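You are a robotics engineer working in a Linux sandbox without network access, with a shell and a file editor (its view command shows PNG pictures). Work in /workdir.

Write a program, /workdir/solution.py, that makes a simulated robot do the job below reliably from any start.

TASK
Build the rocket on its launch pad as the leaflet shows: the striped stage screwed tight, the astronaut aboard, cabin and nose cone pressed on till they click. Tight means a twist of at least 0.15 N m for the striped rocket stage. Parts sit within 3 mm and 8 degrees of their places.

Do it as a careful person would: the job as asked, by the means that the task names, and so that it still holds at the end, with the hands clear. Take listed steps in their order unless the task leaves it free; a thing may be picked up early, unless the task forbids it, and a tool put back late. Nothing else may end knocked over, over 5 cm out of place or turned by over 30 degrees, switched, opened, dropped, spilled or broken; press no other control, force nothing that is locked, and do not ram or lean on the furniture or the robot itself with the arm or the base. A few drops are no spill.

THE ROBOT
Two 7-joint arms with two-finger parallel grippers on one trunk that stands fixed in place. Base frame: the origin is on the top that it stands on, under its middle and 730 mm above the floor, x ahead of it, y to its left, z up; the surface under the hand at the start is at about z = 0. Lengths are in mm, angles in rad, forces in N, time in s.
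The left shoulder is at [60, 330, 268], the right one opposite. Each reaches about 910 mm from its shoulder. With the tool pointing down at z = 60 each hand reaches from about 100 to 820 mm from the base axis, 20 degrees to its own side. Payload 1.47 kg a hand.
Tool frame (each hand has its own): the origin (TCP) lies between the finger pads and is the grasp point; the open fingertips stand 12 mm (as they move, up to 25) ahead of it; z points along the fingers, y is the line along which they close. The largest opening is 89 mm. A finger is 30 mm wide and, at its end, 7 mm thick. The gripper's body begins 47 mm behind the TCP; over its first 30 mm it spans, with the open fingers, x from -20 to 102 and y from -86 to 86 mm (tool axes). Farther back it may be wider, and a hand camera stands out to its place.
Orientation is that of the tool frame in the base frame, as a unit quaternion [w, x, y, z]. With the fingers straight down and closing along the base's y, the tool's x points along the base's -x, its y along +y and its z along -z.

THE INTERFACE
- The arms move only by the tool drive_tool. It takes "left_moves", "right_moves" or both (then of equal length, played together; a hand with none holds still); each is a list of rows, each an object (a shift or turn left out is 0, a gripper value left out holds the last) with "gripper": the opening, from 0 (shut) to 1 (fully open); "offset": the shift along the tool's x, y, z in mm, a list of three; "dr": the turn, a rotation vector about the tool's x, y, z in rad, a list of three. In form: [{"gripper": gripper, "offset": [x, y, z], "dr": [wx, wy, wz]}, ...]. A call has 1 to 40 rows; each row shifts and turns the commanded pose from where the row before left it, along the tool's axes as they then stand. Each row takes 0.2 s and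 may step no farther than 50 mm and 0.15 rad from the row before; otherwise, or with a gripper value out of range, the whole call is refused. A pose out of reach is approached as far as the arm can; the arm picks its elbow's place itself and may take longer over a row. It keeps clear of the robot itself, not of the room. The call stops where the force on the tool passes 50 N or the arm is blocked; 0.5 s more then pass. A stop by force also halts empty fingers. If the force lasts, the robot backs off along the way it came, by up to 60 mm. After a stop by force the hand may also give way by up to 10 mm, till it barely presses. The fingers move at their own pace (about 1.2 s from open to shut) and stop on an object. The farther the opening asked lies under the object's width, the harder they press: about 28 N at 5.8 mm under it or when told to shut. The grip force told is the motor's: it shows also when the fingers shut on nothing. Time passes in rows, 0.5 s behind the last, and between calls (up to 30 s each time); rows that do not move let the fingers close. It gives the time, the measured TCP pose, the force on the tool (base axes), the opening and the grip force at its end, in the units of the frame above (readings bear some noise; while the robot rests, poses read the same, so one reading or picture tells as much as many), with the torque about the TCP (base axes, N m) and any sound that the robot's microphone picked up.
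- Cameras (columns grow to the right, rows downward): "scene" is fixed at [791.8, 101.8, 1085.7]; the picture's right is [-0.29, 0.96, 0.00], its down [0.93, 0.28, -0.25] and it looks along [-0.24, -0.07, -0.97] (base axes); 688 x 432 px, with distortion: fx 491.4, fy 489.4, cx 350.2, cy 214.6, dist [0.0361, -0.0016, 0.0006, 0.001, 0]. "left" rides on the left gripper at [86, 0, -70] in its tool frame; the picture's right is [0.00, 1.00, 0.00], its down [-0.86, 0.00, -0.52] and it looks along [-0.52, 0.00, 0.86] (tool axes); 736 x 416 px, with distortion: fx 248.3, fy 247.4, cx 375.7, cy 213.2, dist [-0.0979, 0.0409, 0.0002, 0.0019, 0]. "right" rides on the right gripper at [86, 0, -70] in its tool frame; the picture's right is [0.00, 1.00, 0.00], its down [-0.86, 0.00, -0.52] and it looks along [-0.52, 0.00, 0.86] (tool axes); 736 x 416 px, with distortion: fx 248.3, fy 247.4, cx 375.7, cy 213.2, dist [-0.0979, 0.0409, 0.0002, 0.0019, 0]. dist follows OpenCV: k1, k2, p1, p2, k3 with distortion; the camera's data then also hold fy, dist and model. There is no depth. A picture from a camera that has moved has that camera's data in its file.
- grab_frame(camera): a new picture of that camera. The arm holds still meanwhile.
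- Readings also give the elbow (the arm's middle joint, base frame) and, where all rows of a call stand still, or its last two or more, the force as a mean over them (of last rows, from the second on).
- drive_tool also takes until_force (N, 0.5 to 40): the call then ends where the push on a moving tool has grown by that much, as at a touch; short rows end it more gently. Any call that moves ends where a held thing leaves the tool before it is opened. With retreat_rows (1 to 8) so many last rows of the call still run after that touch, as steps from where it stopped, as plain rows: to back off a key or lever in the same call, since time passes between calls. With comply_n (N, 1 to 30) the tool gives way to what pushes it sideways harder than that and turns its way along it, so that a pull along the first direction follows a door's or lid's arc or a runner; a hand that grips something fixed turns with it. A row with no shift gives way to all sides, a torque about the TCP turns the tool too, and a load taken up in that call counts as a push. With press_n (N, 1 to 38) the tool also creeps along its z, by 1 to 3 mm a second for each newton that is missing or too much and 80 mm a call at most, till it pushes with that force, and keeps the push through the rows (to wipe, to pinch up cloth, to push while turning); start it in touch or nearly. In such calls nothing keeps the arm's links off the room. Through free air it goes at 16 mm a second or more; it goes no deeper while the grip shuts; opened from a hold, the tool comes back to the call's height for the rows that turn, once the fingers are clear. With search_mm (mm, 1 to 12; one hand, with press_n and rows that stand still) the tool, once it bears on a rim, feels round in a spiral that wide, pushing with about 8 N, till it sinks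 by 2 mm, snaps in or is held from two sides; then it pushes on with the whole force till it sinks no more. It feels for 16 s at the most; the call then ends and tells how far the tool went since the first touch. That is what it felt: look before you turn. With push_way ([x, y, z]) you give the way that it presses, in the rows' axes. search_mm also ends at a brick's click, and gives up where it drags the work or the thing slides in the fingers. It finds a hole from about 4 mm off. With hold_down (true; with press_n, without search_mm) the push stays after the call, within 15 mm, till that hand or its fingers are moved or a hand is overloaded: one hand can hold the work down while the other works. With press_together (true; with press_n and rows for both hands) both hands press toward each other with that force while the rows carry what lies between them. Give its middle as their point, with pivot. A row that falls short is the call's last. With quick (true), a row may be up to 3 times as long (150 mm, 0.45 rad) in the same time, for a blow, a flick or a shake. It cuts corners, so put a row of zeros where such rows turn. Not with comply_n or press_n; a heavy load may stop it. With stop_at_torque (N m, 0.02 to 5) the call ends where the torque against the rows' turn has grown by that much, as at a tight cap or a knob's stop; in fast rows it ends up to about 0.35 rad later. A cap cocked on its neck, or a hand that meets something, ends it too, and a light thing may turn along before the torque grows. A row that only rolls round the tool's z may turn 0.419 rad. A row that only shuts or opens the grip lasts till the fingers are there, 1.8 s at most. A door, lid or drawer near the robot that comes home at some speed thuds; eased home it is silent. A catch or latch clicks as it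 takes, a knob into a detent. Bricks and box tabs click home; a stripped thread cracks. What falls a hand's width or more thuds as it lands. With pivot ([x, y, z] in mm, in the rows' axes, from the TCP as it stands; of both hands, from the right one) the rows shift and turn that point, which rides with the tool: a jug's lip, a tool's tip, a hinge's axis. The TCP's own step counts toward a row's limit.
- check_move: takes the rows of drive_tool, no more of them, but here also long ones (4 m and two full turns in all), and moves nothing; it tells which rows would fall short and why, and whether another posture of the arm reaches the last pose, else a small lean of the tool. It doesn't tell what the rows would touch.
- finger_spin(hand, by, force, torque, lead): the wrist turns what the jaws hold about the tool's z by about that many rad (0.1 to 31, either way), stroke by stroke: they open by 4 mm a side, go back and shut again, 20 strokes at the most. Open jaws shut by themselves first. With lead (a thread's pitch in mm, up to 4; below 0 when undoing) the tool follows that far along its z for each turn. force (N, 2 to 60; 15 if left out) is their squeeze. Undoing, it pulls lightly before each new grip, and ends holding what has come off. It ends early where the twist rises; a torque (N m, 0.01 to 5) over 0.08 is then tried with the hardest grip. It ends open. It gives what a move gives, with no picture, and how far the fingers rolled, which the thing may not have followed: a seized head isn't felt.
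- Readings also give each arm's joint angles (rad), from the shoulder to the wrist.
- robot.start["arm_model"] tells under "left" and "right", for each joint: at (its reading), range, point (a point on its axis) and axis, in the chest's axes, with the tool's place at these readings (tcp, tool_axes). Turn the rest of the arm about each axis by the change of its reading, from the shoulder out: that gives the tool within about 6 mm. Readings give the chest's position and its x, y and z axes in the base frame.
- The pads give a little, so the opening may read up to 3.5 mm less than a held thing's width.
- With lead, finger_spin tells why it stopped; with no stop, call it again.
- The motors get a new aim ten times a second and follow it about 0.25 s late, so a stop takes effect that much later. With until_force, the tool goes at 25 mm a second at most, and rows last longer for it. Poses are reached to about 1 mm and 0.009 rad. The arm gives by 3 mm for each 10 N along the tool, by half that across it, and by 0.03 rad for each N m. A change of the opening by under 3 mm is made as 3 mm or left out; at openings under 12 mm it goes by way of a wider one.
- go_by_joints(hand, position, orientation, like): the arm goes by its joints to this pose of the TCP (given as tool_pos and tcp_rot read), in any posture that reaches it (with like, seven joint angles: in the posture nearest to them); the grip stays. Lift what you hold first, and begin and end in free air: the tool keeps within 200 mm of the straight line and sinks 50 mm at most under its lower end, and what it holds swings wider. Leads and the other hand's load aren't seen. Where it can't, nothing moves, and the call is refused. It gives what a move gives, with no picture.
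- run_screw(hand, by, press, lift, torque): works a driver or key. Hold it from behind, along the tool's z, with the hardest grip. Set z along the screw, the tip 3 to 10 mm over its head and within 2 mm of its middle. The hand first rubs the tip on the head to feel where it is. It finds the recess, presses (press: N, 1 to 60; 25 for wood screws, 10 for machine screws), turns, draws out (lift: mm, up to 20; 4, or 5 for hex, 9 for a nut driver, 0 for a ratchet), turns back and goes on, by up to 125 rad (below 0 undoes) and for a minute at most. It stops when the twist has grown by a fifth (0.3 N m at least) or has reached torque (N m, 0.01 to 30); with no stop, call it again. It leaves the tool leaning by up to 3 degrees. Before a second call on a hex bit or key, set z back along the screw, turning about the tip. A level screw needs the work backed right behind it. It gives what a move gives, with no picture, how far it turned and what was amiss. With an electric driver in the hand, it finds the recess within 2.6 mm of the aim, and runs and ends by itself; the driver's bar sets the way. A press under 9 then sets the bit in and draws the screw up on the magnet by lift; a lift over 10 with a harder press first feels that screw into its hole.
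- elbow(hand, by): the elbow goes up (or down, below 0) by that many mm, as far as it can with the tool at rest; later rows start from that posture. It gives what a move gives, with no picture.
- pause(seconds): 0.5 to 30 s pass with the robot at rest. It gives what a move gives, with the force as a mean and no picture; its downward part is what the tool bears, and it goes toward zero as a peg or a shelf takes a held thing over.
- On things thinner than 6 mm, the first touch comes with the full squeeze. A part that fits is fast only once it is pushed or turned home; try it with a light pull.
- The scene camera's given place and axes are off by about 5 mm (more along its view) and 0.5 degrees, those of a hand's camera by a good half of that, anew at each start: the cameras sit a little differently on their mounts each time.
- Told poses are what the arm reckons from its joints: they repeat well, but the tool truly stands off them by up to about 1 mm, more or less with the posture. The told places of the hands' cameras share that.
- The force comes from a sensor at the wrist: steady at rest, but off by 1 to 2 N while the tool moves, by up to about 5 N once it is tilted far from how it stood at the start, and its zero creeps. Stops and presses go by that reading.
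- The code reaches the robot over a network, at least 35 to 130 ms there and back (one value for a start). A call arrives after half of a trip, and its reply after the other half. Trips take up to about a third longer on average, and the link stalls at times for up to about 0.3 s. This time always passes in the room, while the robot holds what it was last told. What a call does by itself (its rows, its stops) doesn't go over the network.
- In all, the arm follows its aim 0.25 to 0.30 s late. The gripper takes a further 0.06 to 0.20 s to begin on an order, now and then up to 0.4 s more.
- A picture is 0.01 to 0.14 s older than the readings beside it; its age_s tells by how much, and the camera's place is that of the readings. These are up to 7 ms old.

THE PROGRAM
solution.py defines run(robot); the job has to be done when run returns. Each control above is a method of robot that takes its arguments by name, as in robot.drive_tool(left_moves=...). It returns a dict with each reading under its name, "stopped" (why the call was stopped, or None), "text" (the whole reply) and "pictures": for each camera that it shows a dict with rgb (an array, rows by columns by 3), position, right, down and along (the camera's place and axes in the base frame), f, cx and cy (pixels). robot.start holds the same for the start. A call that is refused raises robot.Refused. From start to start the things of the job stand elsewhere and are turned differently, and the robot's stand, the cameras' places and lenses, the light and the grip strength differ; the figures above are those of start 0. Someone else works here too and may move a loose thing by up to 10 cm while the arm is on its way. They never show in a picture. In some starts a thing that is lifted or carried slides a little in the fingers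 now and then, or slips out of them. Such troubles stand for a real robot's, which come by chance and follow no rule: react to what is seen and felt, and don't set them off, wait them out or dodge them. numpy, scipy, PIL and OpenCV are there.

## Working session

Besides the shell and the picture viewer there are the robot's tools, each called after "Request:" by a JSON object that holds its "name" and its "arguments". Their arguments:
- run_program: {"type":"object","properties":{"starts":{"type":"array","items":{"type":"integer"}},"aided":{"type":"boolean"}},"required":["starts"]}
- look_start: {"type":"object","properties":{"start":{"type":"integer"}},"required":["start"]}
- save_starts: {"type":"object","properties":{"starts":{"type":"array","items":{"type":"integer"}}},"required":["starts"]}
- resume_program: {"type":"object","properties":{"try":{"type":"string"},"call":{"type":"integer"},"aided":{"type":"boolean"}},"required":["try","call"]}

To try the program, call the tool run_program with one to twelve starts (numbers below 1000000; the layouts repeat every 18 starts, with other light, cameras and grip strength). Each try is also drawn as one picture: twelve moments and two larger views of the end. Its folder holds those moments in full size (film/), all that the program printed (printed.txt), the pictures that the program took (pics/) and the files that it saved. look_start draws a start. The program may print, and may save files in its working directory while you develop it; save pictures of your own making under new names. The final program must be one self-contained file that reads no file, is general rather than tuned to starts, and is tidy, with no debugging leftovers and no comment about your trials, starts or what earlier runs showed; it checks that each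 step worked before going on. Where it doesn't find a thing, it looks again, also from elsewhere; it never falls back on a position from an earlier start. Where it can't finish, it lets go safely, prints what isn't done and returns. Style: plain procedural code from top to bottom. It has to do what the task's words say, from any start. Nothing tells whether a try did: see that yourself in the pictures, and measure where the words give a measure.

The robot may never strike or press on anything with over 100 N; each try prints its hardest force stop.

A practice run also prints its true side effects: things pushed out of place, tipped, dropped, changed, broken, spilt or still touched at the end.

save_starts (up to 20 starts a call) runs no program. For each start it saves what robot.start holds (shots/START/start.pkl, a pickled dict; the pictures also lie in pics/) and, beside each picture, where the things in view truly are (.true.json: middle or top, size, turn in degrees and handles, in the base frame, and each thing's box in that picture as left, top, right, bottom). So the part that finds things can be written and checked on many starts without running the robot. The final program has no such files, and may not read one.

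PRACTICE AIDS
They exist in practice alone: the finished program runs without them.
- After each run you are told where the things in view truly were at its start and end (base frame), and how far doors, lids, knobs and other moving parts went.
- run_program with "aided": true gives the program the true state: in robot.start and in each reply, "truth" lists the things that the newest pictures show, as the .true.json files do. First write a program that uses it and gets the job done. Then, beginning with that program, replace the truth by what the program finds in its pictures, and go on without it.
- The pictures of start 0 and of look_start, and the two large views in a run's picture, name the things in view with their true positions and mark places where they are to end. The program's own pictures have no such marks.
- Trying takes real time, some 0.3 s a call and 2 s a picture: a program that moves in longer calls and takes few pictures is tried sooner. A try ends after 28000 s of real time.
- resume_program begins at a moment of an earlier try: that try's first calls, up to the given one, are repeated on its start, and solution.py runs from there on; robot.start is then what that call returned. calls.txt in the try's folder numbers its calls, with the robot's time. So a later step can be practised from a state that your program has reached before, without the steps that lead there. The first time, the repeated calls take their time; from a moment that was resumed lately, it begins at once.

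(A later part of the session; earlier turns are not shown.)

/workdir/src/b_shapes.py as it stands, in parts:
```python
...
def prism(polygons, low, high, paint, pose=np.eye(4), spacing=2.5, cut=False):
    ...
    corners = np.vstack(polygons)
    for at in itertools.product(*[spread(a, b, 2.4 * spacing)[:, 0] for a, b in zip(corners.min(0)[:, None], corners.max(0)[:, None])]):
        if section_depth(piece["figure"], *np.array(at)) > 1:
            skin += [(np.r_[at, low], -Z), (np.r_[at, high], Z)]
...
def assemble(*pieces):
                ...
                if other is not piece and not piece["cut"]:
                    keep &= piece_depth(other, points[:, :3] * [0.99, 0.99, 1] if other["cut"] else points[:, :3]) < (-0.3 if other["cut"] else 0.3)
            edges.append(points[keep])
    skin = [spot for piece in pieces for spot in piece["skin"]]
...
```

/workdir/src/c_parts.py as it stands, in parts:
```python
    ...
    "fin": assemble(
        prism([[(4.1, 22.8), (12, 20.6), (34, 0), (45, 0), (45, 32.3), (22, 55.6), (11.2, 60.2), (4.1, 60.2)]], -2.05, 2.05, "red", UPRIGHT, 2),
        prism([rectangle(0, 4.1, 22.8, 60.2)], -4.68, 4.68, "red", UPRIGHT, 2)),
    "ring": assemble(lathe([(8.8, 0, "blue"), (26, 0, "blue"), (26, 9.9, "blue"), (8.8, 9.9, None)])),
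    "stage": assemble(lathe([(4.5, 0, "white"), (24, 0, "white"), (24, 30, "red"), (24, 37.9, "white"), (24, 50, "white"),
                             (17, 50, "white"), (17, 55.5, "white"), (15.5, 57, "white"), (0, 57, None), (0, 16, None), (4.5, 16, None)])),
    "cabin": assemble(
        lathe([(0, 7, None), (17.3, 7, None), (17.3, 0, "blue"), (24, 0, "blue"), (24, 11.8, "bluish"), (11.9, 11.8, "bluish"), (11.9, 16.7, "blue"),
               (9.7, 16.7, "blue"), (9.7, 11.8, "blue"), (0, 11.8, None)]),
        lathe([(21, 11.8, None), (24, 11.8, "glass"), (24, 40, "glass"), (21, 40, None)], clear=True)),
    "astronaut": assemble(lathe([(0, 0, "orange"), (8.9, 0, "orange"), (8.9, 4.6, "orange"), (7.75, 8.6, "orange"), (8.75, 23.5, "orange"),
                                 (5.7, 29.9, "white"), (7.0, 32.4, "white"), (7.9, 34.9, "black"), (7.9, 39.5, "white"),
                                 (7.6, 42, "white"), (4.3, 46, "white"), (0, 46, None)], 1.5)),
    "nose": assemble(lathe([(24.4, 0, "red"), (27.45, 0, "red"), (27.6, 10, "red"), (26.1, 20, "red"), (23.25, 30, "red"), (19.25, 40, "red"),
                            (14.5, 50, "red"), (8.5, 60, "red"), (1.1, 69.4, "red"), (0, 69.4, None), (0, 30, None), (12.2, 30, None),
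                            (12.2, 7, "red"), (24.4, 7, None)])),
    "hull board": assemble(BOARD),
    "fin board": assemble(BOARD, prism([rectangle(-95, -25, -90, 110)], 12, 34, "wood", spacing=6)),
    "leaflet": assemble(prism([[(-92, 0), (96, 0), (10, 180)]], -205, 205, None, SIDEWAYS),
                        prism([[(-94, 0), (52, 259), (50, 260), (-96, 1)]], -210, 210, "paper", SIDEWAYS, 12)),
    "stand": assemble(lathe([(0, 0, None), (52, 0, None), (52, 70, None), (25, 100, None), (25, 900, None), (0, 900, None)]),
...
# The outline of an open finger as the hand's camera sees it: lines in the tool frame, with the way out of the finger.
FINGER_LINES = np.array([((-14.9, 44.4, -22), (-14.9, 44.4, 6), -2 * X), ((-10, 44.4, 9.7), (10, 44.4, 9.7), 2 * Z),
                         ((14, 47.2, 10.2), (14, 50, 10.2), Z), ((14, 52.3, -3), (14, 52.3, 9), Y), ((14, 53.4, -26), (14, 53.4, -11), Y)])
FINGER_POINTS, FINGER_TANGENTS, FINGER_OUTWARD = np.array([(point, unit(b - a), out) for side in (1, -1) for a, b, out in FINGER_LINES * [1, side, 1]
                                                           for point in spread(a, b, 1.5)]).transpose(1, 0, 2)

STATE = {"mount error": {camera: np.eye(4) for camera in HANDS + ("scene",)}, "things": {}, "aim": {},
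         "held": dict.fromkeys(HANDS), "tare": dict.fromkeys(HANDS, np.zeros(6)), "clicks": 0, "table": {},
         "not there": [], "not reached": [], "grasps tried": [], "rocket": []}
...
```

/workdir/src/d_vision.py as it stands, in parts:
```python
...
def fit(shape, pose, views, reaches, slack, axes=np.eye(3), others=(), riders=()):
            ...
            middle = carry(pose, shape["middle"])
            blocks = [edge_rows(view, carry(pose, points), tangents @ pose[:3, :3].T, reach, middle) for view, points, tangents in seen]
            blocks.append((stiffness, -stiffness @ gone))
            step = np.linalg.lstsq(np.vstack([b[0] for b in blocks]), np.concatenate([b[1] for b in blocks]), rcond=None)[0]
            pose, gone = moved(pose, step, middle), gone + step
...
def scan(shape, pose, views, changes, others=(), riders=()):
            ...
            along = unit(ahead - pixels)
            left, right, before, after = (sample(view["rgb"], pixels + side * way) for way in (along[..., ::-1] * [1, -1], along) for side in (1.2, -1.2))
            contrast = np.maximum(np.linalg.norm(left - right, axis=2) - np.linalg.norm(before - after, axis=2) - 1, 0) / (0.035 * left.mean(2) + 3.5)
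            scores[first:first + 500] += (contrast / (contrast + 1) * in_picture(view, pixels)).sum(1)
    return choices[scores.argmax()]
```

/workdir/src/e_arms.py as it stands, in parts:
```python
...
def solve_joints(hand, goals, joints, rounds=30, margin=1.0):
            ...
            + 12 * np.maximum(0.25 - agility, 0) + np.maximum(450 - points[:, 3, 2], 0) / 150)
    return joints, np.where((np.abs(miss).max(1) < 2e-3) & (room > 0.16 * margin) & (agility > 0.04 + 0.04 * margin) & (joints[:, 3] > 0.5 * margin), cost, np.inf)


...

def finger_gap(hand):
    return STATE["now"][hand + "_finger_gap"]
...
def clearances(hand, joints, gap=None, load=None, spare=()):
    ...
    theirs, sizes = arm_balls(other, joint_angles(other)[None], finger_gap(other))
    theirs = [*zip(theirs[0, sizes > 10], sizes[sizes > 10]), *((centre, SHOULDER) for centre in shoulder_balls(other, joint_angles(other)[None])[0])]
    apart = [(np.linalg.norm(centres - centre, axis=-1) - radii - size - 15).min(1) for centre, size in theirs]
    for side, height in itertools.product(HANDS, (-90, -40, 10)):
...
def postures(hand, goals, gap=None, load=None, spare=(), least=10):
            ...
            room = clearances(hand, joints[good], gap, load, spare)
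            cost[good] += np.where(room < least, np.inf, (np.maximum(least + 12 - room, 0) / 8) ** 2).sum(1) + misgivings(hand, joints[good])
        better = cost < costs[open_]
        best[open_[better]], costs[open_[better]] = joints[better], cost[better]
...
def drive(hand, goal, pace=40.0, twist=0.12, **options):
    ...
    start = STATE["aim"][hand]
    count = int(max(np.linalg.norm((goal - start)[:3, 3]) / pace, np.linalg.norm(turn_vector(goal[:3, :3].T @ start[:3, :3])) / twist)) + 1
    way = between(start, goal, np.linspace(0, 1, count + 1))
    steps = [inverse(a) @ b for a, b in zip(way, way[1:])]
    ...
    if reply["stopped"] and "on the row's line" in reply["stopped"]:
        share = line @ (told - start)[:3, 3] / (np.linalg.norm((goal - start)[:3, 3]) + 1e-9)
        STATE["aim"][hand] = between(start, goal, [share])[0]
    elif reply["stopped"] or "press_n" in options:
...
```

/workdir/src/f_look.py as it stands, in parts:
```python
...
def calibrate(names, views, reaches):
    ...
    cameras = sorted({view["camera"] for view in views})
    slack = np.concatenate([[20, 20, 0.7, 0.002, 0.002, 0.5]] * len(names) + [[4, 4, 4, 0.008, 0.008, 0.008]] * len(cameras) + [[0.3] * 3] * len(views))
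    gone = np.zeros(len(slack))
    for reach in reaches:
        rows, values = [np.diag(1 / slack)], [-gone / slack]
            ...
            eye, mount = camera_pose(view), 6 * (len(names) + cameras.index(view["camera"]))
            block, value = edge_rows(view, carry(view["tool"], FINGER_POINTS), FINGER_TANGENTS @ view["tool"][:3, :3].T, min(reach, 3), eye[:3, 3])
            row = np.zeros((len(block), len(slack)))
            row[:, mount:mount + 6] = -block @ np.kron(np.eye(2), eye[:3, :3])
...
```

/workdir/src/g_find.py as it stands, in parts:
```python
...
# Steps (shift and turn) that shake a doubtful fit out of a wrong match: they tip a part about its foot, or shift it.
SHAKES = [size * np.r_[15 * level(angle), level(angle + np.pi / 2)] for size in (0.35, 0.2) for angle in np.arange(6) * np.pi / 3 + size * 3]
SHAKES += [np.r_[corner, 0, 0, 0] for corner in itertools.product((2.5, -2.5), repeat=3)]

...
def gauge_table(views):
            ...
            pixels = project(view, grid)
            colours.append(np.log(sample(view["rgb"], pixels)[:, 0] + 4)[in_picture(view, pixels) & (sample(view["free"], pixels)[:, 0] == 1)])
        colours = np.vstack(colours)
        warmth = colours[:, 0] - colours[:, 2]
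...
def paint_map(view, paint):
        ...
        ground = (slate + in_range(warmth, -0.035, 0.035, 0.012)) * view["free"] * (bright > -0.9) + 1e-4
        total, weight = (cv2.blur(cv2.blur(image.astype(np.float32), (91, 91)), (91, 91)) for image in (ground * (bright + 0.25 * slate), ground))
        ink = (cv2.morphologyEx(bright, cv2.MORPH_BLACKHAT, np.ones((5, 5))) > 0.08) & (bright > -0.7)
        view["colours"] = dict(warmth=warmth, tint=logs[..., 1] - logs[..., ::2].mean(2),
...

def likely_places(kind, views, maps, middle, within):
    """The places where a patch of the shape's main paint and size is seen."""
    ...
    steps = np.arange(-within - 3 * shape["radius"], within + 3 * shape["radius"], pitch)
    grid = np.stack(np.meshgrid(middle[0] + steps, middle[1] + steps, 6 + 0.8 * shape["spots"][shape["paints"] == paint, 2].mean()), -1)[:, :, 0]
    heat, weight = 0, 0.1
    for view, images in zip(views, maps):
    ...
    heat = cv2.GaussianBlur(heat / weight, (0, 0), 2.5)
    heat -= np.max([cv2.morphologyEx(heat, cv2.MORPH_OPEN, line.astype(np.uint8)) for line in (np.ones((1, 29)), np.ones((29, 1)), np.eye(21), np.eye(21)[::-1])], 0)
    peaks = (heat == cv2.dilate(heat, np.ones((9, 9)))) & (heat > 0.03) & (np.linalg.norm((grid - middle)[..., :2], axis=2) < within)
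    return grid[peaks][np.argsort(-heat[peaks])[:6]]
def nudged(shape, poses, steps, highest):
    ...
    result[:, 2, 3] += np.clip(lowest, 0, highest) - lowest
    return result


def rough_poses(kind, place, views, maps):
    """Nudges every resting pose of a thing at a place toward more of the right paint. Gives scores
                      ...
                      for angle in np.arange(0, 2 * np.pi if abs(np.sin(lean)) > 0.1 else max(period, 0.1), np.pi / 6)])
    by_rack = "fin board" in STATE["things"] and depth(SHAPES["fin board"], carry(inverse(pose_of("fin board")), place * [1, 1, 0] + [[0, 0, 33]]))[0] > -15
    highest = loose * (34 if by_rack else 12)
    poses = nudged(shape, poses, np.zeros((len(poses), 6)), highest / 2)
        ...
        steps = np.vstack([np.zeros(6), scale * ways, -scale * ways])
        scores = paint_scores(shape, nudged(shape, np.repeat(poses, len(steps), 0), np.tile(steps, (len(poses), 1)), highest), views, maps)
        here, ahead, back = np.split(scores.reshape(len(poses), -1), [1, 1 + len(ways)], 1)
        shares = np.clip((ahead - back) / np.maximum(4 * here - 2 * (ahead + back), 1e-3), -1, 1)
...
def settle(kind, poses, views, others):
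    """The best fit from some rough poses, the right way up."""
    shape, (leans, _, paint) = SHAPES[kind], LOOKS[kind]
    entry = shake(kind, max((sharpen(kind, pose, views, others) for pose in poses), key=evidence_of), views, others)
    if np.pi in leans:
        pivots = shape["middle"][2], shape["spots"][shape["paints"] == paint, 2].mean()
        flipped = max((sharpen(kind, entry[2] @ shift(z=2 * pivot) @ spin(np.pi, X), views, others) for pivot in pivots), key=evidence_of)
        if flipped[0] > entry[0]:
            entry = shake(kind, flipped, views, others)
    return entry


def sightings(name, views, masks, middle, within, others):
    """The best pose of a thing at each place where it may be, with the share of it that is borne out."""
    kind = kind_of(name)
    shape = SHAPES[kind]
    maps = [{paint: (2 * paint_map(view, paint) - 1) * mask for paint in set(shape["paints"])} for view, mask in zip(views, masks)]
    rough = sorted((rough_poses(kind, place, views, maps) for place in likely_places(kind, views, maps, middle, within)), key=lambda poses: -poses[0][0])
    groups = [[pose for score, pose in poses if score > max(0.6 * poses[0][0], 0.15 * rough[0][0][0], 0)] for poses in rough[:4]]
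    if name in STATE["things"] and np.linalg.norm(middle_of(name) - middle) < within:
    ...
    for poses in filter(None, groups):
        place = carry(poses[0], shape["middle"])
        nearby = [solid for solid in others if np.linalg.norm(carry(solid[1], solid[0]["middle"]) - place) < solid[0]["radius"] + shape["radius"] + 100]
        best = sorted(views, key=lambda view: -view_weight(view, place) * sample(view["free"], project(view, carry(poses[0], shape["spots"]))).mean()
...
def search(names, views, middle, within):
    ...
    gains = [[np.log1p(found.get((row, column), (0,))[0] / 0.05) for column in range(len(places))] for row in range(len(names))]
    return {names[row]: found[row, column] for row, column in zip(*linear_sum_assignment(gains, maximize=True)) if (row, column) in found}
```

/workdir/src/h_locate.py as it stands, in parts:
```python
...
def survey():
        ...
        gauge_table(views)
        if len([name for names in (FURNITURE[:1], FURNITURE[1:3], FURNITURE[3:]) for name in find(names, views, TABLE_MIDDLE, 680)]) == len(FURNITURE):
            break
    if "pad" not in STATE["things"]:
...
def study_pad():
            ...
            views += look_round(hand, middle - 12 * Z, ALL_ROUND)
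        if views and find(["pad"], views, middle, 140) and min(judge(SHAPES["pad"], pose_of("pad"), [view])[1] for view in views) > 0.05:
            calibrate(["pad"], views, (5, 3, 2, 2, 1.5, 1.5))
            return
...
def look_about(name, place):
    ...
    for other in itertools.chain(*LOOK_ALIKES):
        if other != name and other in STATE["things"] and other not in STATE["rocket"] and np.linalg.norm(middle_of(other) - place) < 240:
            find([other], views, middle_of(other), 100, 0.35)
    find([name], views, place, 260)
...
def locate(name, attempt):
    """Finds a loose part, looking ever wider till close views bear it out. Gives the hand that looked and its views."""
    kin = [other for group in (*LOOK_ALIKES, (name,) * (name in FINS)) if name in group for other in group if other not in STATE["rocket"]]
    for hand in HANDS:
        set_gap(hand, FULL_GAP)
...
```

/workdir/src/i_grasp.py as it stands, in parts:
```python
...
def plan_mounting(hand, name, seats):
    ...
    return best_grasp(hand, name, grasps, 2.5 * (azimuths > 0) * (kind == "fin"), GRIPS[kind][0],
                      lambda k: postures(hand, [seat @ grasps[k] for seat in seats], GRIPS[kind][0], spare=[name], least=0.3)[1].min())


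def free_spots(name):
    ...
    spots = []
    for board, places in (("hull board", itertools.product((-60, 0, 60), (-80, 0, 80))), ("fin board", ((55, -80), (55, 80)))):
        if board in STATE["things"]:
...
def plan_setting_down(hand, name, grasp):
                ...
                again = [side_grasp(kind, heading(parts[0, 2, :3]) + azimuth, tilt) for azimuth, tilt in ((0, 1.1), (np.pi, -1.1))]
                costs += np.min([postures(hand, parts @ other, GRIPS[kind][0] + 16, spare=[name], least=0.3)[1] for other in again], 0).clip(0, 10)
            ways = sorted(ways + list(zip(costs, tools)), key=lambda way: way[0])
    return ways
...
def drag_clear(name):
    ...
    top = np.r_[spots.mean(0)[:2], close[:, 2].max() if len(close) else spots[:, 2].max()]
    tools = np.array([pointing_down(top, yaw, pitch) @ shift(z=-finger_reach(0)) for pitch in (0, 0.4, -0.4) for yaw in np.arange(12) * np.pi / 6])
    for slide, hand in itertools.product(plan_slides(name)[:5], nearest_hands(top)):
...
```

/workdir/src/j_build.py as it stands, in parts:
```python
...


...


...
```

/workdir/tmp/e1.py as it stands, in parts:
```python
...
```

```bash
cd /workdir && cp -r src old/src_1840 && cat > tmp/e2.py <<'EOF'
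exec(open('/workdir/tmp/ed.py').read())
B='b_shapes.py'
sub(B,'''    for at in itertools.product(*[spread(a, b, 2.4 * spacing)[:, 0] for a, b in zip(corners.min(0)[:, None], corners.max(0)[:, None])]):
''','''    bounds = zip(corners.min(0)[:, None], corners.max(0)[:, None])
    for at in itertools.product(*[spread(a, b, 2.4 * spacing)[:, 0] for a, b in bounds]):
''')
sub(B,'''                    keep &= piece_depth(other, points[:, :3] * [0.99, 0.99, 1] if other["cut"] else points[:, :3]) < (-0.3 if other["cut"] else 0.3)
''','''                    scale, limit = ([0.99, 0.99, 1], -0.3) if other["cut"] else (1, 0.3)
                    keep &= piece_depth(other, points[:, :3] * scale) < limit
''')
C='c_parts.py'
sub(C,'''(11.2, 60.2), (4.1, 60.2)]], -2.05, 2.05, "red", UPRIGHT, 2),''','''(11.2, 60.2), (4.1, 60.2)]],
              -2.05, 2.05, "red", UPRIGHT, 2),''')
between_marks(C,'''    "stage": assemble(''','''    "hull board"''','''    "stage": assemble(
        lathe([(4.5, 0, "white"), (24, 0, "white"), (24, 30, "red"), (24, 37.9, "white"), (24, 50, "white"), (17, 50, "white"),
               (17, 55.5, "white"), (15.5, 57, "white"), (0, 57, None), (0, 16, None), (4.5, 16, None)])),
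    "cabin": assemble(
        lathe([(0, 7, None), (17.3, 7, None), (17.3, 0, "blue"), (24, 0, "blue"), (24, 11.8, "bluish"), (11.9, 11.8, "bluish"),
               (11.9, 16.7, "blue"), (9.7, 16.7, "blue"), (9.7, 11.8, "blue"), (0, 11.8, None)]),
        lathe([(21, 11.8, None), (24, 11.8, "glass"), (24, 40, "glass"), (21, 40, None)], clear=True)),
    "astronaut": assemble(
        lathe([(0, 0, "orange"), (8.9, 0, "orange"), (8.9, 4.6, "orange"), (7.75, 8.6, "orange"), (8.75, 23.5, "orange"),
               (5.7, 29.9, "white"), (7.0, 32.4, "white"), (7.9, 34.9, "black"), (7.9, 39.5, "white"), (7.6, 42, "white"),
               (4.3, 46, "white"), (0, 46, None)], 1.5)),
    "nose": assemble(
        lathe([(24.4, 0, "red"), (27.45, 0, "red"), (27.6, 10, "red"), (26.1, 20, "red"), (23.25, 30, "red"), (19.25, 40, "red"),
               (14.5, 50, "red"), (8.5, 60, "red"), (1.1, 69.4, "red"), (0, 69.4, None), (0, 30, None), (12.2, 30, None),
               (12.2, 7, "red"), (24.4, 7, None)])),
''')
between_marks(C,'''FINGER_LINES = ''','''
STATE = ''','''FINGER_LINES = np.array([((-14.9, 44.4, -22), (-14.9, 44.4, 6), -2 * X), ((-10, 44.4, 9.7), (10, 44.4, 9.7), 2 * Z),
                         ((14, 47.2, 10.2), (14, 50, 10.2), Z), ((14, 52.3, -3), (14, 52.3, 9), Y),
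                         ((14, 53.4, -26), (14, 53.4, -11), Y)])
FINGER_POINTS, FINGER_TANGENTS, FINGER_OUTWARD = np.array(
    [(point, unit(b - a), out) for side in (1, -1) for a, b, out in FINGER_LINES * [1, side, 1] for point in spread(a, b, 1.5)]
).transpose(1, 0, 2)
''')
D='d_vision.py'
sub(D,'''            blocks = [edge_rows(view, carry(pose, points), tangents @ pose[:3, :3].T, reach, middle) for view, points, tangents in seen]
''','''            blocks = [edge_rows(view, carry(pose, points), tangents @ pose[:3, :3].T, reach, middle)
                      for view, points, tangents in seen]
''')
sub(D,'''            left, right, before, after = (sample(view["rgb"], pixels + side * way) for way in (along[..., ::-1] * [1, -1], along) for side in (1.2, -1.2))
            contrast = np.maximum(np.linalg.norm(left - right, axis=2) - np.linalg.norm(before - after, axis=2) - 1, 0) / (0.035 * left.mean(2) + 3.5)
''','''            left, right, before, after = (sample(view["rgb"], pixels + side * way)
                                          for way in (along[..., ::-1] * [1, -1], along) for side in (1.2, -1.2))
            change = np.linalg.norm(left - right, axis=2) - np.linalg.norm(before - after, axis=2)
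            contrast = np.maximum(change - 1, 0) / (0.035 * left.mean(2) + 3.5)
''')
E='e_arms.py'
sub(E,'''    return joints, np.where((np.abs(miss).max(1) < 2e-3) & (room > 0.16 * margin) & (agility > 0.04 + 0.04 * margin) & (joints[:, 3] > 0.5 * margin), cost, np.inf)
''','''    easy = (room > 0.16 * margin) & (agility > 0.04 + 0.04 * margin) & (joints[:, 3] > 0.5 * margin)
    return joints, np.where(easy & (np.abs(miss).max(1) < 2e-3), cost, np.inf)
''')
sub(E,'''    theirs = [*zip(theirs[0, sizes > 10], sizes[sizes > 10]), *((centre, SHOULDER) for centre in shoulder_balls(other, joint_angles(other)[None])[0])]
''','''    theirs = list(zip(theirs[0, sizes > 10], sizes[sizes > 10]))
    theirs += [(centre, SHOULDER) for centre in shoulder_balls(other, joint_angles(other)[None])[0]]
''')
sub(E,''' * np.sign(np.dot(model["axis"][6], model["tool_axes"][2]))
        joints, cost''',''' * roll_sense(hand)
        joints, cost''')
sub(E,'''def finger_gap(hand):''','''def roll_sense(hand):
    """Whether the last joint counts with the tool's z (1) or against it (-1)."""
    model = STATE["arms"][hand]
    return np.sign(np.dot(model["axis"][6], model["tool_axes"][2]))


def finger_gap(hand):''')
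sub(E,'''            cost[good] += np.where(room < least, np.inf, (np.maximum(least + 12 - room, 0) / 8) ** 2).sum(1) + misgivings(hand, joints[good])
''','''            tightness = np.where(room < least, np.inf, (np.maximum(least + 12 - room, 0) / 8) ** 2).sum(1)
            cost[good] += tightness + misgivings(hand, joints[good])
''')
sub(E,'''    count = int(max(np.linalg.norm((goal - start)[:3, 3]) / pace, np.linalg.norm(turn_vector(goal[:3, :3].T @ start[:3, :3])) / twist)) + 1
''','''    length, angle = np.linalg.norm((goal - start)[:3, 3]), np.linalg.norm(turn_vector(goal[:3, :3].T @ start[:3, :3]))
    count = int(max(length / pace, angle / twist)) + 1
''')
sub(E,'''        share = line @ (told - start)[:3, 3] / (np.linalg.norm((goal - start)[:3, 3]) + 1e-9)
''','''        share = line @ (told - start)[:3, 3] / (length + 1e-9)
''')
F='f_look.py'
sub(F,'''    slack = np.concatenate([[20, 20, 0.7, 0.002, 0.002, 0.5]] * len(names) + [[4, 4, 4, 0.008, 0.008, 0.008]] * len(cameras) + [[0.3] * 3] * len(views))
''','''    slack = np.concatenate([[20, 20, 0.7, 0.002, 0.002, 0.5]] * len(names) + [[4, 4, 4, 0.008, 0.008, 0.008]] * len(cameras)
                           + [[0.3] * 3] * len(views))
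''')
sub(F,'''            block, value = edge_rows(view, carry(view["tool"], FINGER_POINTS), FINGER_TANGENTS @ view["tool"][:3, :3].T, min(reach, 3), eye[:3, 3])
''','''            points, tangents = carry(view["tool"], FINGER_POINTS), FINGER_TANGENTS @ view["tool"][:3, :3].T
            block, value = edge_rows(view, points, tangents, min(reach, 3), eye[:3, 3])
''')
G='g_find.py'
sub(G,'''level(angle + np.pi / 2)] for size in (0.35, 0.2) for angle''','''level(angle + np.pi / 2)]
          for size in (0.35, 0.2) for angle''')
sub(G,'''            colours.append(np.log(sample(view["rgb"], pixels)[:, 0] + 4)[in_picture(view, pixels) & (sample(view["free"], pixels)[:, 0] == 1)])
''','''            free = in_picture(view, pixels) & (sample(view["free"], pixels)[:, 0] == 1)
            colours.append(np.log(sample(view["rgb"], pixels)[free, 0] + 4))
''')
sub(G,'''(91, 91)), (91, 91)) for image in''','''(91, 91)), (91, 91))
                         for image in''')
sub(G,'''    grid = np.stack(np.meshgrid(middle[0] + steps, middle[1] + steps, 6 + 0.8 * shape["spots"][shape["paints"] == paint, 2].mean()), -1)[:, :, 0]
''','''    grid = np.stack(np.meshgrid(middle[0] + steps, middle[1] + steps, 6 + 0.8 * paint_height(kind)), -1)[:, :, 0]
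''')
sub(G,'''def likely_places(''','''def paint_height(kind):
    """The mean height of a kind of thing's main paint."""
    return SHAPES[kind]["spots"][SHAPES[kind]["paints"] == LOOKS[kind][2], 2].mean()


def likely_places(''')
sub(G,'''    heat -= np.max([cv2.morphologyEx(heat, cv2.MORPH_OPEN, line.astype(np.uint8)) for line in (np.ones((1, 29)), np.ones((29, 1)), np.eye(21), np.eye(21)[::-1])], 0)
''','''    lines = np.ones((1, 29)), np.ones((29, 1)), np.eye(21), np.eye(21)[::-1]
    heat -= np.max([cv2.morphologyEx(heat, cv2.MORPH_OPEN, line.astype(np.uint8)) for line in lines], 0)
''')
sub(G,'''    by_rack = "fin board" in STATE["things"] and depth(SHAPES["fin board"], carry(inverse(pose_of("fin board")), place * [1, 1, 0] + [[0, 0, 33]]))[0] > -15
''','''    above = place * [1, 1, 0] + [[0, 0, 33]]
    by_rack = "fin board" in STATE["things"] and depth(SHAPES["fin board"], carry(inverse(pose_of("fin board")), above))[0] > -15
''')
sub(G,'''        scores = paint_scores(shape, nudged(shape, np.repeat(poses, len(steps), 0), np.tile(steps, (len(poses), 1)), highest), views, maps)
''','''        neighbours = nudged(shape, np.repeat(poses, len(steps), 0), np.tile(steps, (len(poses), 1)), highest)
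        scores = paint_scores(shape, neighbours, views, maps)
''')
between_marks(G,'''    shape, (leans, _, paint) = SHAPES[kind], LOOKS[kind]
    entry = shake''','''        if flipped[0] > entry[0]:''','''    entry = shake(kind, max((sharpen(kind, pose, views, others) for pose in poses), key=evidence_of), views, others)
    if np.pi in LOOKS[kind][0]:
        flips = [entry[2] @ shift(z=2 * pivot) @ spin(np.pi, X) for pivot in (SHAPES[kind]["middle"][2], paint_height(kind))]
        flipped = max((sharpen(kind, pose, views, others) for pose in flips), key=evidence_of)
''')
sub(G,'''    rough = sorted((rough_poses(kind, place, views, maps) for place in likely_places(kind, views, maps, middle, within)), key=lambda poses: -poses[0][0])
''','''    rough = [rough_poses(kind, place, views, maps) for place in likely_places(kind, views, maps, middle, within)]
    rough.sort(key=lambda poses: -poses[0][0])
''')
between_marks(G,'''        place = carry(poses[0], shape["middle"])
        nearby''','''    return result


def search''','''        place, spots = carry(poses[0], shape["middle"]), carry(poses[0], shape["spots"])
        nearby = [(other, pose, least) for other, pose, least in others
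                  if np.linalg.norm(carry(pose, other["middle"]) - place) < other["radius"] + shape["radius"] + 100]
        best = sorted(views, key=lambda view: -view_weight(view, place) * sample(view["free"], project(view, spots)).mean()
                      * in_picture(view, project(view, place)))
        result.append(settle(kind, poses, best[:5 if kind in FURNITURE else 3], nearby))
''')
sub(G,'''    return {names[row]: found[row, column] for row, column in zip(*linear_sum_assignment(gains, maximize=True)) if (row, column) in found}
''','''    pairs = zip(*linear_sum_assignment(gains, maximize=True))
    return {names[row]: found[row, column] for row, column in pairs if (row, column) in found}
''')
H='h_locate.py'
sub(H,'''        if len([name for names in (FURNITURE[:1], FURNITURE[1:3], FURNITURE[3:]) for name in find(names, views, TABLE_MIDDLE, 680)]) == len(FURNITURE):
''','''        found = [name for names in (FURNITURE[:1], FURNITURE[1:3], FURNITURE[3:]) for name in find(names, views, TABLE_MIDDLE, 680)]
        if len(found) == len(FURNITURE):
''')
sub(H,'''        if views and find(["pad"], views, middle, 140) and min(judge(SHAPES["pad"], pose_of("pad"), [view])[1] for view in views) > 0.05:
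''','''        found = views and find(["pad"], views, middle, 140)
        if found and min(judge(SHAPES["pad"], pose_of("pad"), [view])[1] for view in views) > 0.05:
''')
sub(H,'''        if other != name and other in STATE["things"] and other not in STATE["rocket"] and np.linalg.norm(middle_of(other) - place) < 240:
''','''        if other in STATE["things"] and other not in (name, *STATE["rocket"]) and np.linalg.norm(middle_of(other) - place) < 240:
''')
sub(H,'''    kin = [other for group in (*LOOK_ALIKES, (name,) * (name in FINS)) if name in group for other in group if other not in STATE["rocket"]]
''','''    group = next((group for group in LOOK_ALIKES if name in group), (name,))
    kin = [other for other in group if other not in STATE["rocket"]]
''')
I='i_grasp.py'
sub(I,'''                costs += np.min([postures(hand, parts @ other, GRIPS[kind][0] + 16, spare=[name], least=0.3)[1] for other in again], 0).clip(0, 10)
''','''                efforts = [postures(hand, parts @ other, GRIPS[kind][0] + 16, spare=[name], least=0.3)[1] for other in again]
                costs += np.min(efforts, 0).clip(0, 10)
''')
sub(I,'''@ shift(z=-finger_reach(0)) for pitch in (0, 0.4, -0.4)''','''@ shift(z=-finger_reach(0))
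                      for pitch in (0, 0.4, -0.4)''')
sub(I,'''spare=[name], least=0.3)[1] for share in np.linspace(0, 1, 5))''','''spare=[name], least=0.3)[1]
                    for share in np.linspace(0, 1, 5))''')
sub(I,'''heading(grasp[:3, 2])) for x in (440, 520)''','''heading(grasp[:3, 2]))
                      for x in (440, 520)''')
J='j_build.py'
sub(J,'''    seated = np.linalg.norm(miss[:2]) < 2.5 and -2.5 < miss[2] < {"stage": 8.5, "cabin": 3.5, "nose": 3.8}.get(name, 2.2) and angle_between(pose[:3, 2], Z) < 0.12
''','''    proud = {"stage": 8.5, "cabin": 3.5, "nose": 3.8}.get(name, 2.2)
    seated = np.linalg.norm(miss[:2]) < 2.5 and -2.5 < miss[2] < proud and angle_between(pose[:3, 2], Z) < 0.12
''')
sub(J,'''        guide = fit(SHAPES[base], pose_of(base), [view], (2.5, 1.5), (1, 1, 0.1, 0.001, 0.001, 0.01), others=solids([base], middle_of(base), 150))
''','''        others = solids([base], middle_of(base), 150)
        guide = fit(SHAPES[base], pose_of(base), [view], (2.5, 1.5), (1, 1, 0.1, 0.001, 0.001, 0.01), others=others)
''')
sub(J,'''    return bool(drive(hand, STATE["aim"][hand] @ spin(angle) @ shift(z=THREAD_PITCH * angle / (2 * np.pi)), twist=0.1, **options)["stopped"])
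''','''    goal = STATE["aim"][hand] @ spin(angle) @ shift(z=THREAD_PITCH * angle / (2 * np.pi))
    return bool(drive(hand, goal, twist=0.1, **options)["stopped"])
''')
sub(J,'''    model = STATE["arms"][hand]
    return joint_angles(hand)[6] * np.sign(np.dot(model["axis"][6], model["tool_axes"][2]))
''','''    return joint_angles(hand)[6] * roll_sense(hand)
''')
EOF
python3 tmp/e2.py && grep -n '.\{136,\}' src/[a-m]_*.py | grep -v '# DEV$' | cut -c5-; python3 tmp/t64.py | tail -2; python3 tmp/t51.py 032_start36; bash build.sh final; cat > tmp/lint.py <<'EOF'
import ast,re,builtins
src=open('/workdir/solution.py').read();t=ast.parse(src)
names=[n.name for n in t.body if isinstance(n,(ast.FunctionDef,ast.ClassDef))]
for n in t.body:
    if isinstance(n,ast.Assign):
        names+=[x.id for tg in n.targets for x in ast.walk(tg) if isinstance(x,ast.Name)]
print('unused',[n for n in names if len(re.findall(r'\b'+n+r'\b',src))<2],'dups',{n for n in names if names.count(n)>1})
defined=set(names)|set(dir(builtins))|{'np','cv2','itertools','Rotation','linear_sum_assignment'}
for f in t.body:
    if isinstance(f,ast.FunctionDef):
        loc={x.id for x in ast.walk(f) if isinstance(x,ast.Name) and isinstance(x.ctx,ast.Store)}|{a.arg for x in ast.walk(f) if isinstance(x,ast.arguments) for a in x.args+([x.vararg] if x.vararg else [])+([x.kwarg] if x.kwarg else [])}|{h.name for h in ast.walk(f) if isinstance(h,ast.ExceptHandler)}
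        used={x.id for x in ast.walk(f) if isinstance(x,ast.Name) and isinstance(x.ctx,ast.Load)}
        if used-loc-defined: print('undefined',f.name,used-loc-defined)
        un={n for n in loc-used if n and n not in '_k'}
        if un: print('unused local',f.name,un)
print('longest',max(len(l) for l in src.split('\n')))
EOF
python3 tmp/lint.py
```

```text
(92, 93, 94) 0.5524776521163898 [612.48 152.99  19.67] 173.02111491395848
(95, 96) 0.34558882601130164 [607.85 149.74  22.65] 153.88466587700822
032_start36 noz:0.74 noz:0.65 noz:0.73 tai:0.53 fin:0.55 fin:0.52 fin:0.53 fin:0.53 fin:0.53 rin:0.71 sta:0.58 cab:0.52 cab:0.38[!100 e7.1 t-31] cab:0.39 cab:0.57 ast:0.54[!117 e3.3 t0] nos:0.59 nos:0.66 nos:0.61 21
2048 solution.py
unused ['run'] dups set()
longest 135
```

```bash
cd /workdir && cat > tmp/t67.py <<'EOF'
exec(open('/workdir/tmp/dev.py').read())
sh=load('032_start36');i=100
v=sh[i];restore(v);vs=sh[i:i+2];S=SHAPES['cabin']
print(middle_of('cabin'),np.degrees(angle_between(pose_of('cabin')[:3,2],Z)),tru(sh[i+1],'cabin'))
f=search(['cabin'],vs,middle_of('cabin'),130);s,P=f['cabin'];others=solids(['cabin'])
print(judge(S,P,vs,others))
t=tru(sh[i+1],'cabin');T=shift(*t['centre'])@spin(np.pi,X)@shift(*-S['middle'])
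e=sharpen('cabin',T,vs,others);print(e[:2],carry(e[2],S['middle']),np.degrees(angle_between(e[2][:3,2],Z)))
piv=carry(P,paint_height('cabin')*Z)
L=moved(P,np.r_[0,0,0,turn_vector(swing(P[:3,2],-Z))],piv)
e2=sharpen('cabin',L,vs,others);print(e2[:2],carry(e2[2],S['middle']),np.degrees(angle_between(e2[2][:3,2],Z)))
sheet([draw(w,[(S,Q)]) for Q in (P,e[2]) for w in vs],4)
EOF
python3 tmp/t67.py
```

```text
[596.86 120.83  39.5 ] 23.571385532793343 {'name': 'rocket cabin', 'centre': [596.0, 123.0, 20.0], 'size': [48.0, 48.0, 40.0], 'yaw': 151.0, 'tilt': 180, 'foot_top_z': [0.0, 40.0]}
(np.float64(83.54670505870938), np.float64(0.3800270698233778))
(np.float64(177.3407436670259), np.float64(0.5183481517059213)) [596.38 122.25  20.96] 179.3197804249238
(np.float64(178.2625754239895), np.float64(0.5187182920308457)) [596.5  122.15  20.98] 179.303020590371
```

View /workdir/tmp/a.png

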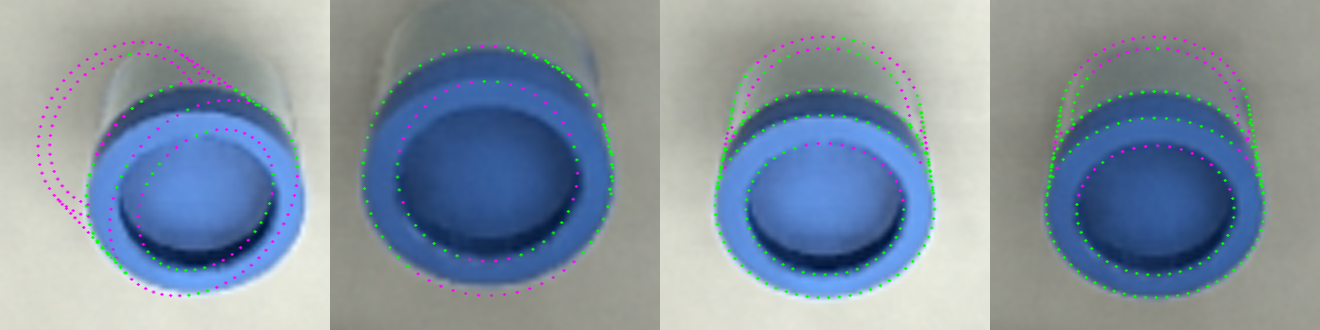

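```bash
cd /workdir && cat > tmp/e2.py <<'EOF'
exec(open('/workdir/tmp/ed.py').read())
sub('g_find.py','''    """The best fit from some rough poses, the right way up."""''','''    """The best fit from some rough poses, which is also tried upside down and level."""''')
sub('g_find.py','''            entry = shake(kind, flipped, views, others)
''','''            entry = shake(kind, flipped, views, others)
    axis = entry[2][:3, 2]
    if 0.7 < abs(axis[2]) < 0.99:
        step = np.r_[0, 0, 0, turn_vector(swing(axis, Z * np.sign(axis[2])))]
        levelled = moved(entry[2], step, carry(entry[2], paint_height(kind) * Z))
        entry = max(entry, sharpen(kind, levelled, views, others), key=evidence_of)
''')
EOF
python3 tmp/e2.py; python3 tmp/t64.py | tail -2; (python3 tmp/t51.py 032_start36; python3 tmp/t51.py 025_start32; python3 tmp/t51.py 025_start35;  python3 tmp/t51.py 025_start30) & (python3 tmp/t51.py 032_start41; python3 tmp/t51.py 025_start33;  python3 tmp/t51.py 025_start31; python3 tmp/t51.py 025_start34); wait; bash build.sh final; python3 tmp/lint.py; cp solution.py old/final_033.py
```

```text
(92, 93, 94) 0.5524776521163751 [612.48 152.99  19.67] 173.0211149139346
(95, 96) 0.5058430575848645 [614.03 151.66  22.05] 179.44321007636978
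032_start41 noz:0.65 tai:0.60 fin:0.45 fin:0.44 fin:0.45 fin:0.60 fin:0.57 fin:0.43 rin:0.69 sta:0.60 cab:0.45 ast:0.50 ast:0.48 ast:0.52 ast:0.51 nos:0.59 nos:0.57 nos:0.58 20
032_start36 noz:0.74 noz:0.65 noz:0.73 tai:0.53 fin:0.55 fin:0.52 fin:0.53 fin:0.53 fin:0.53 rin:0.71 sta:0.58 cab:0.52 cab:0.52 cab:0.39 cab:0.57 ast:0.54[!117 e3.3 t0] nos:0.59 nos:0.66 nos:0.61 23
025_start33 noz:0.68 tai:0.56 fin:0.45 fin:0.45 fin:0.47 fin:0.47 rin:0.57 sta:0.57 sta:0.67 cab:0.36 ast:0.41[!86 e3.7 t0] nos:0.57 nos:0.56 21
025_start31 noz:0.74 tai:0.62 fin:0.47 fin:0.45 fin:0.48 fin:0.47 rin:0.69 sta:0.64 cab:0.48 ast:0.53[!81 e2.7 t0] nos:0.59 nos:0.57 15
025_start34 noz:0.74 tai:0.58 fin:0.47 fin:0.47 fin:0.46 fin:0.45 rin:0.64 sta:0.65 cab:0.42 ast:0.50 nos:0.57 nos:0.56 24
025_start32 noz:0.64 tai:0.63 tai:0.64 tai:0.69 tai:0.61 tai:0.56 fin:0.48[!51 e4.2 t-0] fin:0.59 fin:0.58 fin:0.61 rin:0.66 sta:0.67 cab:0.56 cab:0.52 ast:0.54 ast:0.56 nos:0.57 nos:0.65 84
025_start35 noz:0.76 tai:0.59 fin:0.50 fin:0.52 fin:0.52 fin:0.51 rin:0.68 sta:0.59 cab:0.38 cab:0.39 cab:0.39 ast:0.45[!87 e4.0 t0] nos:0.61 nos:0.60 23
025_start30 noz:0.65 tai:0.41 fin:0.49 fin:0.51 fin:0.50 fin:0.50 rin:0.70 sta:0.47 cab:0.49 ast:0.52 nos:0.64 nos:0.58 30
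2053 solution.py
unused ['run'] dups set()
longest 135
```

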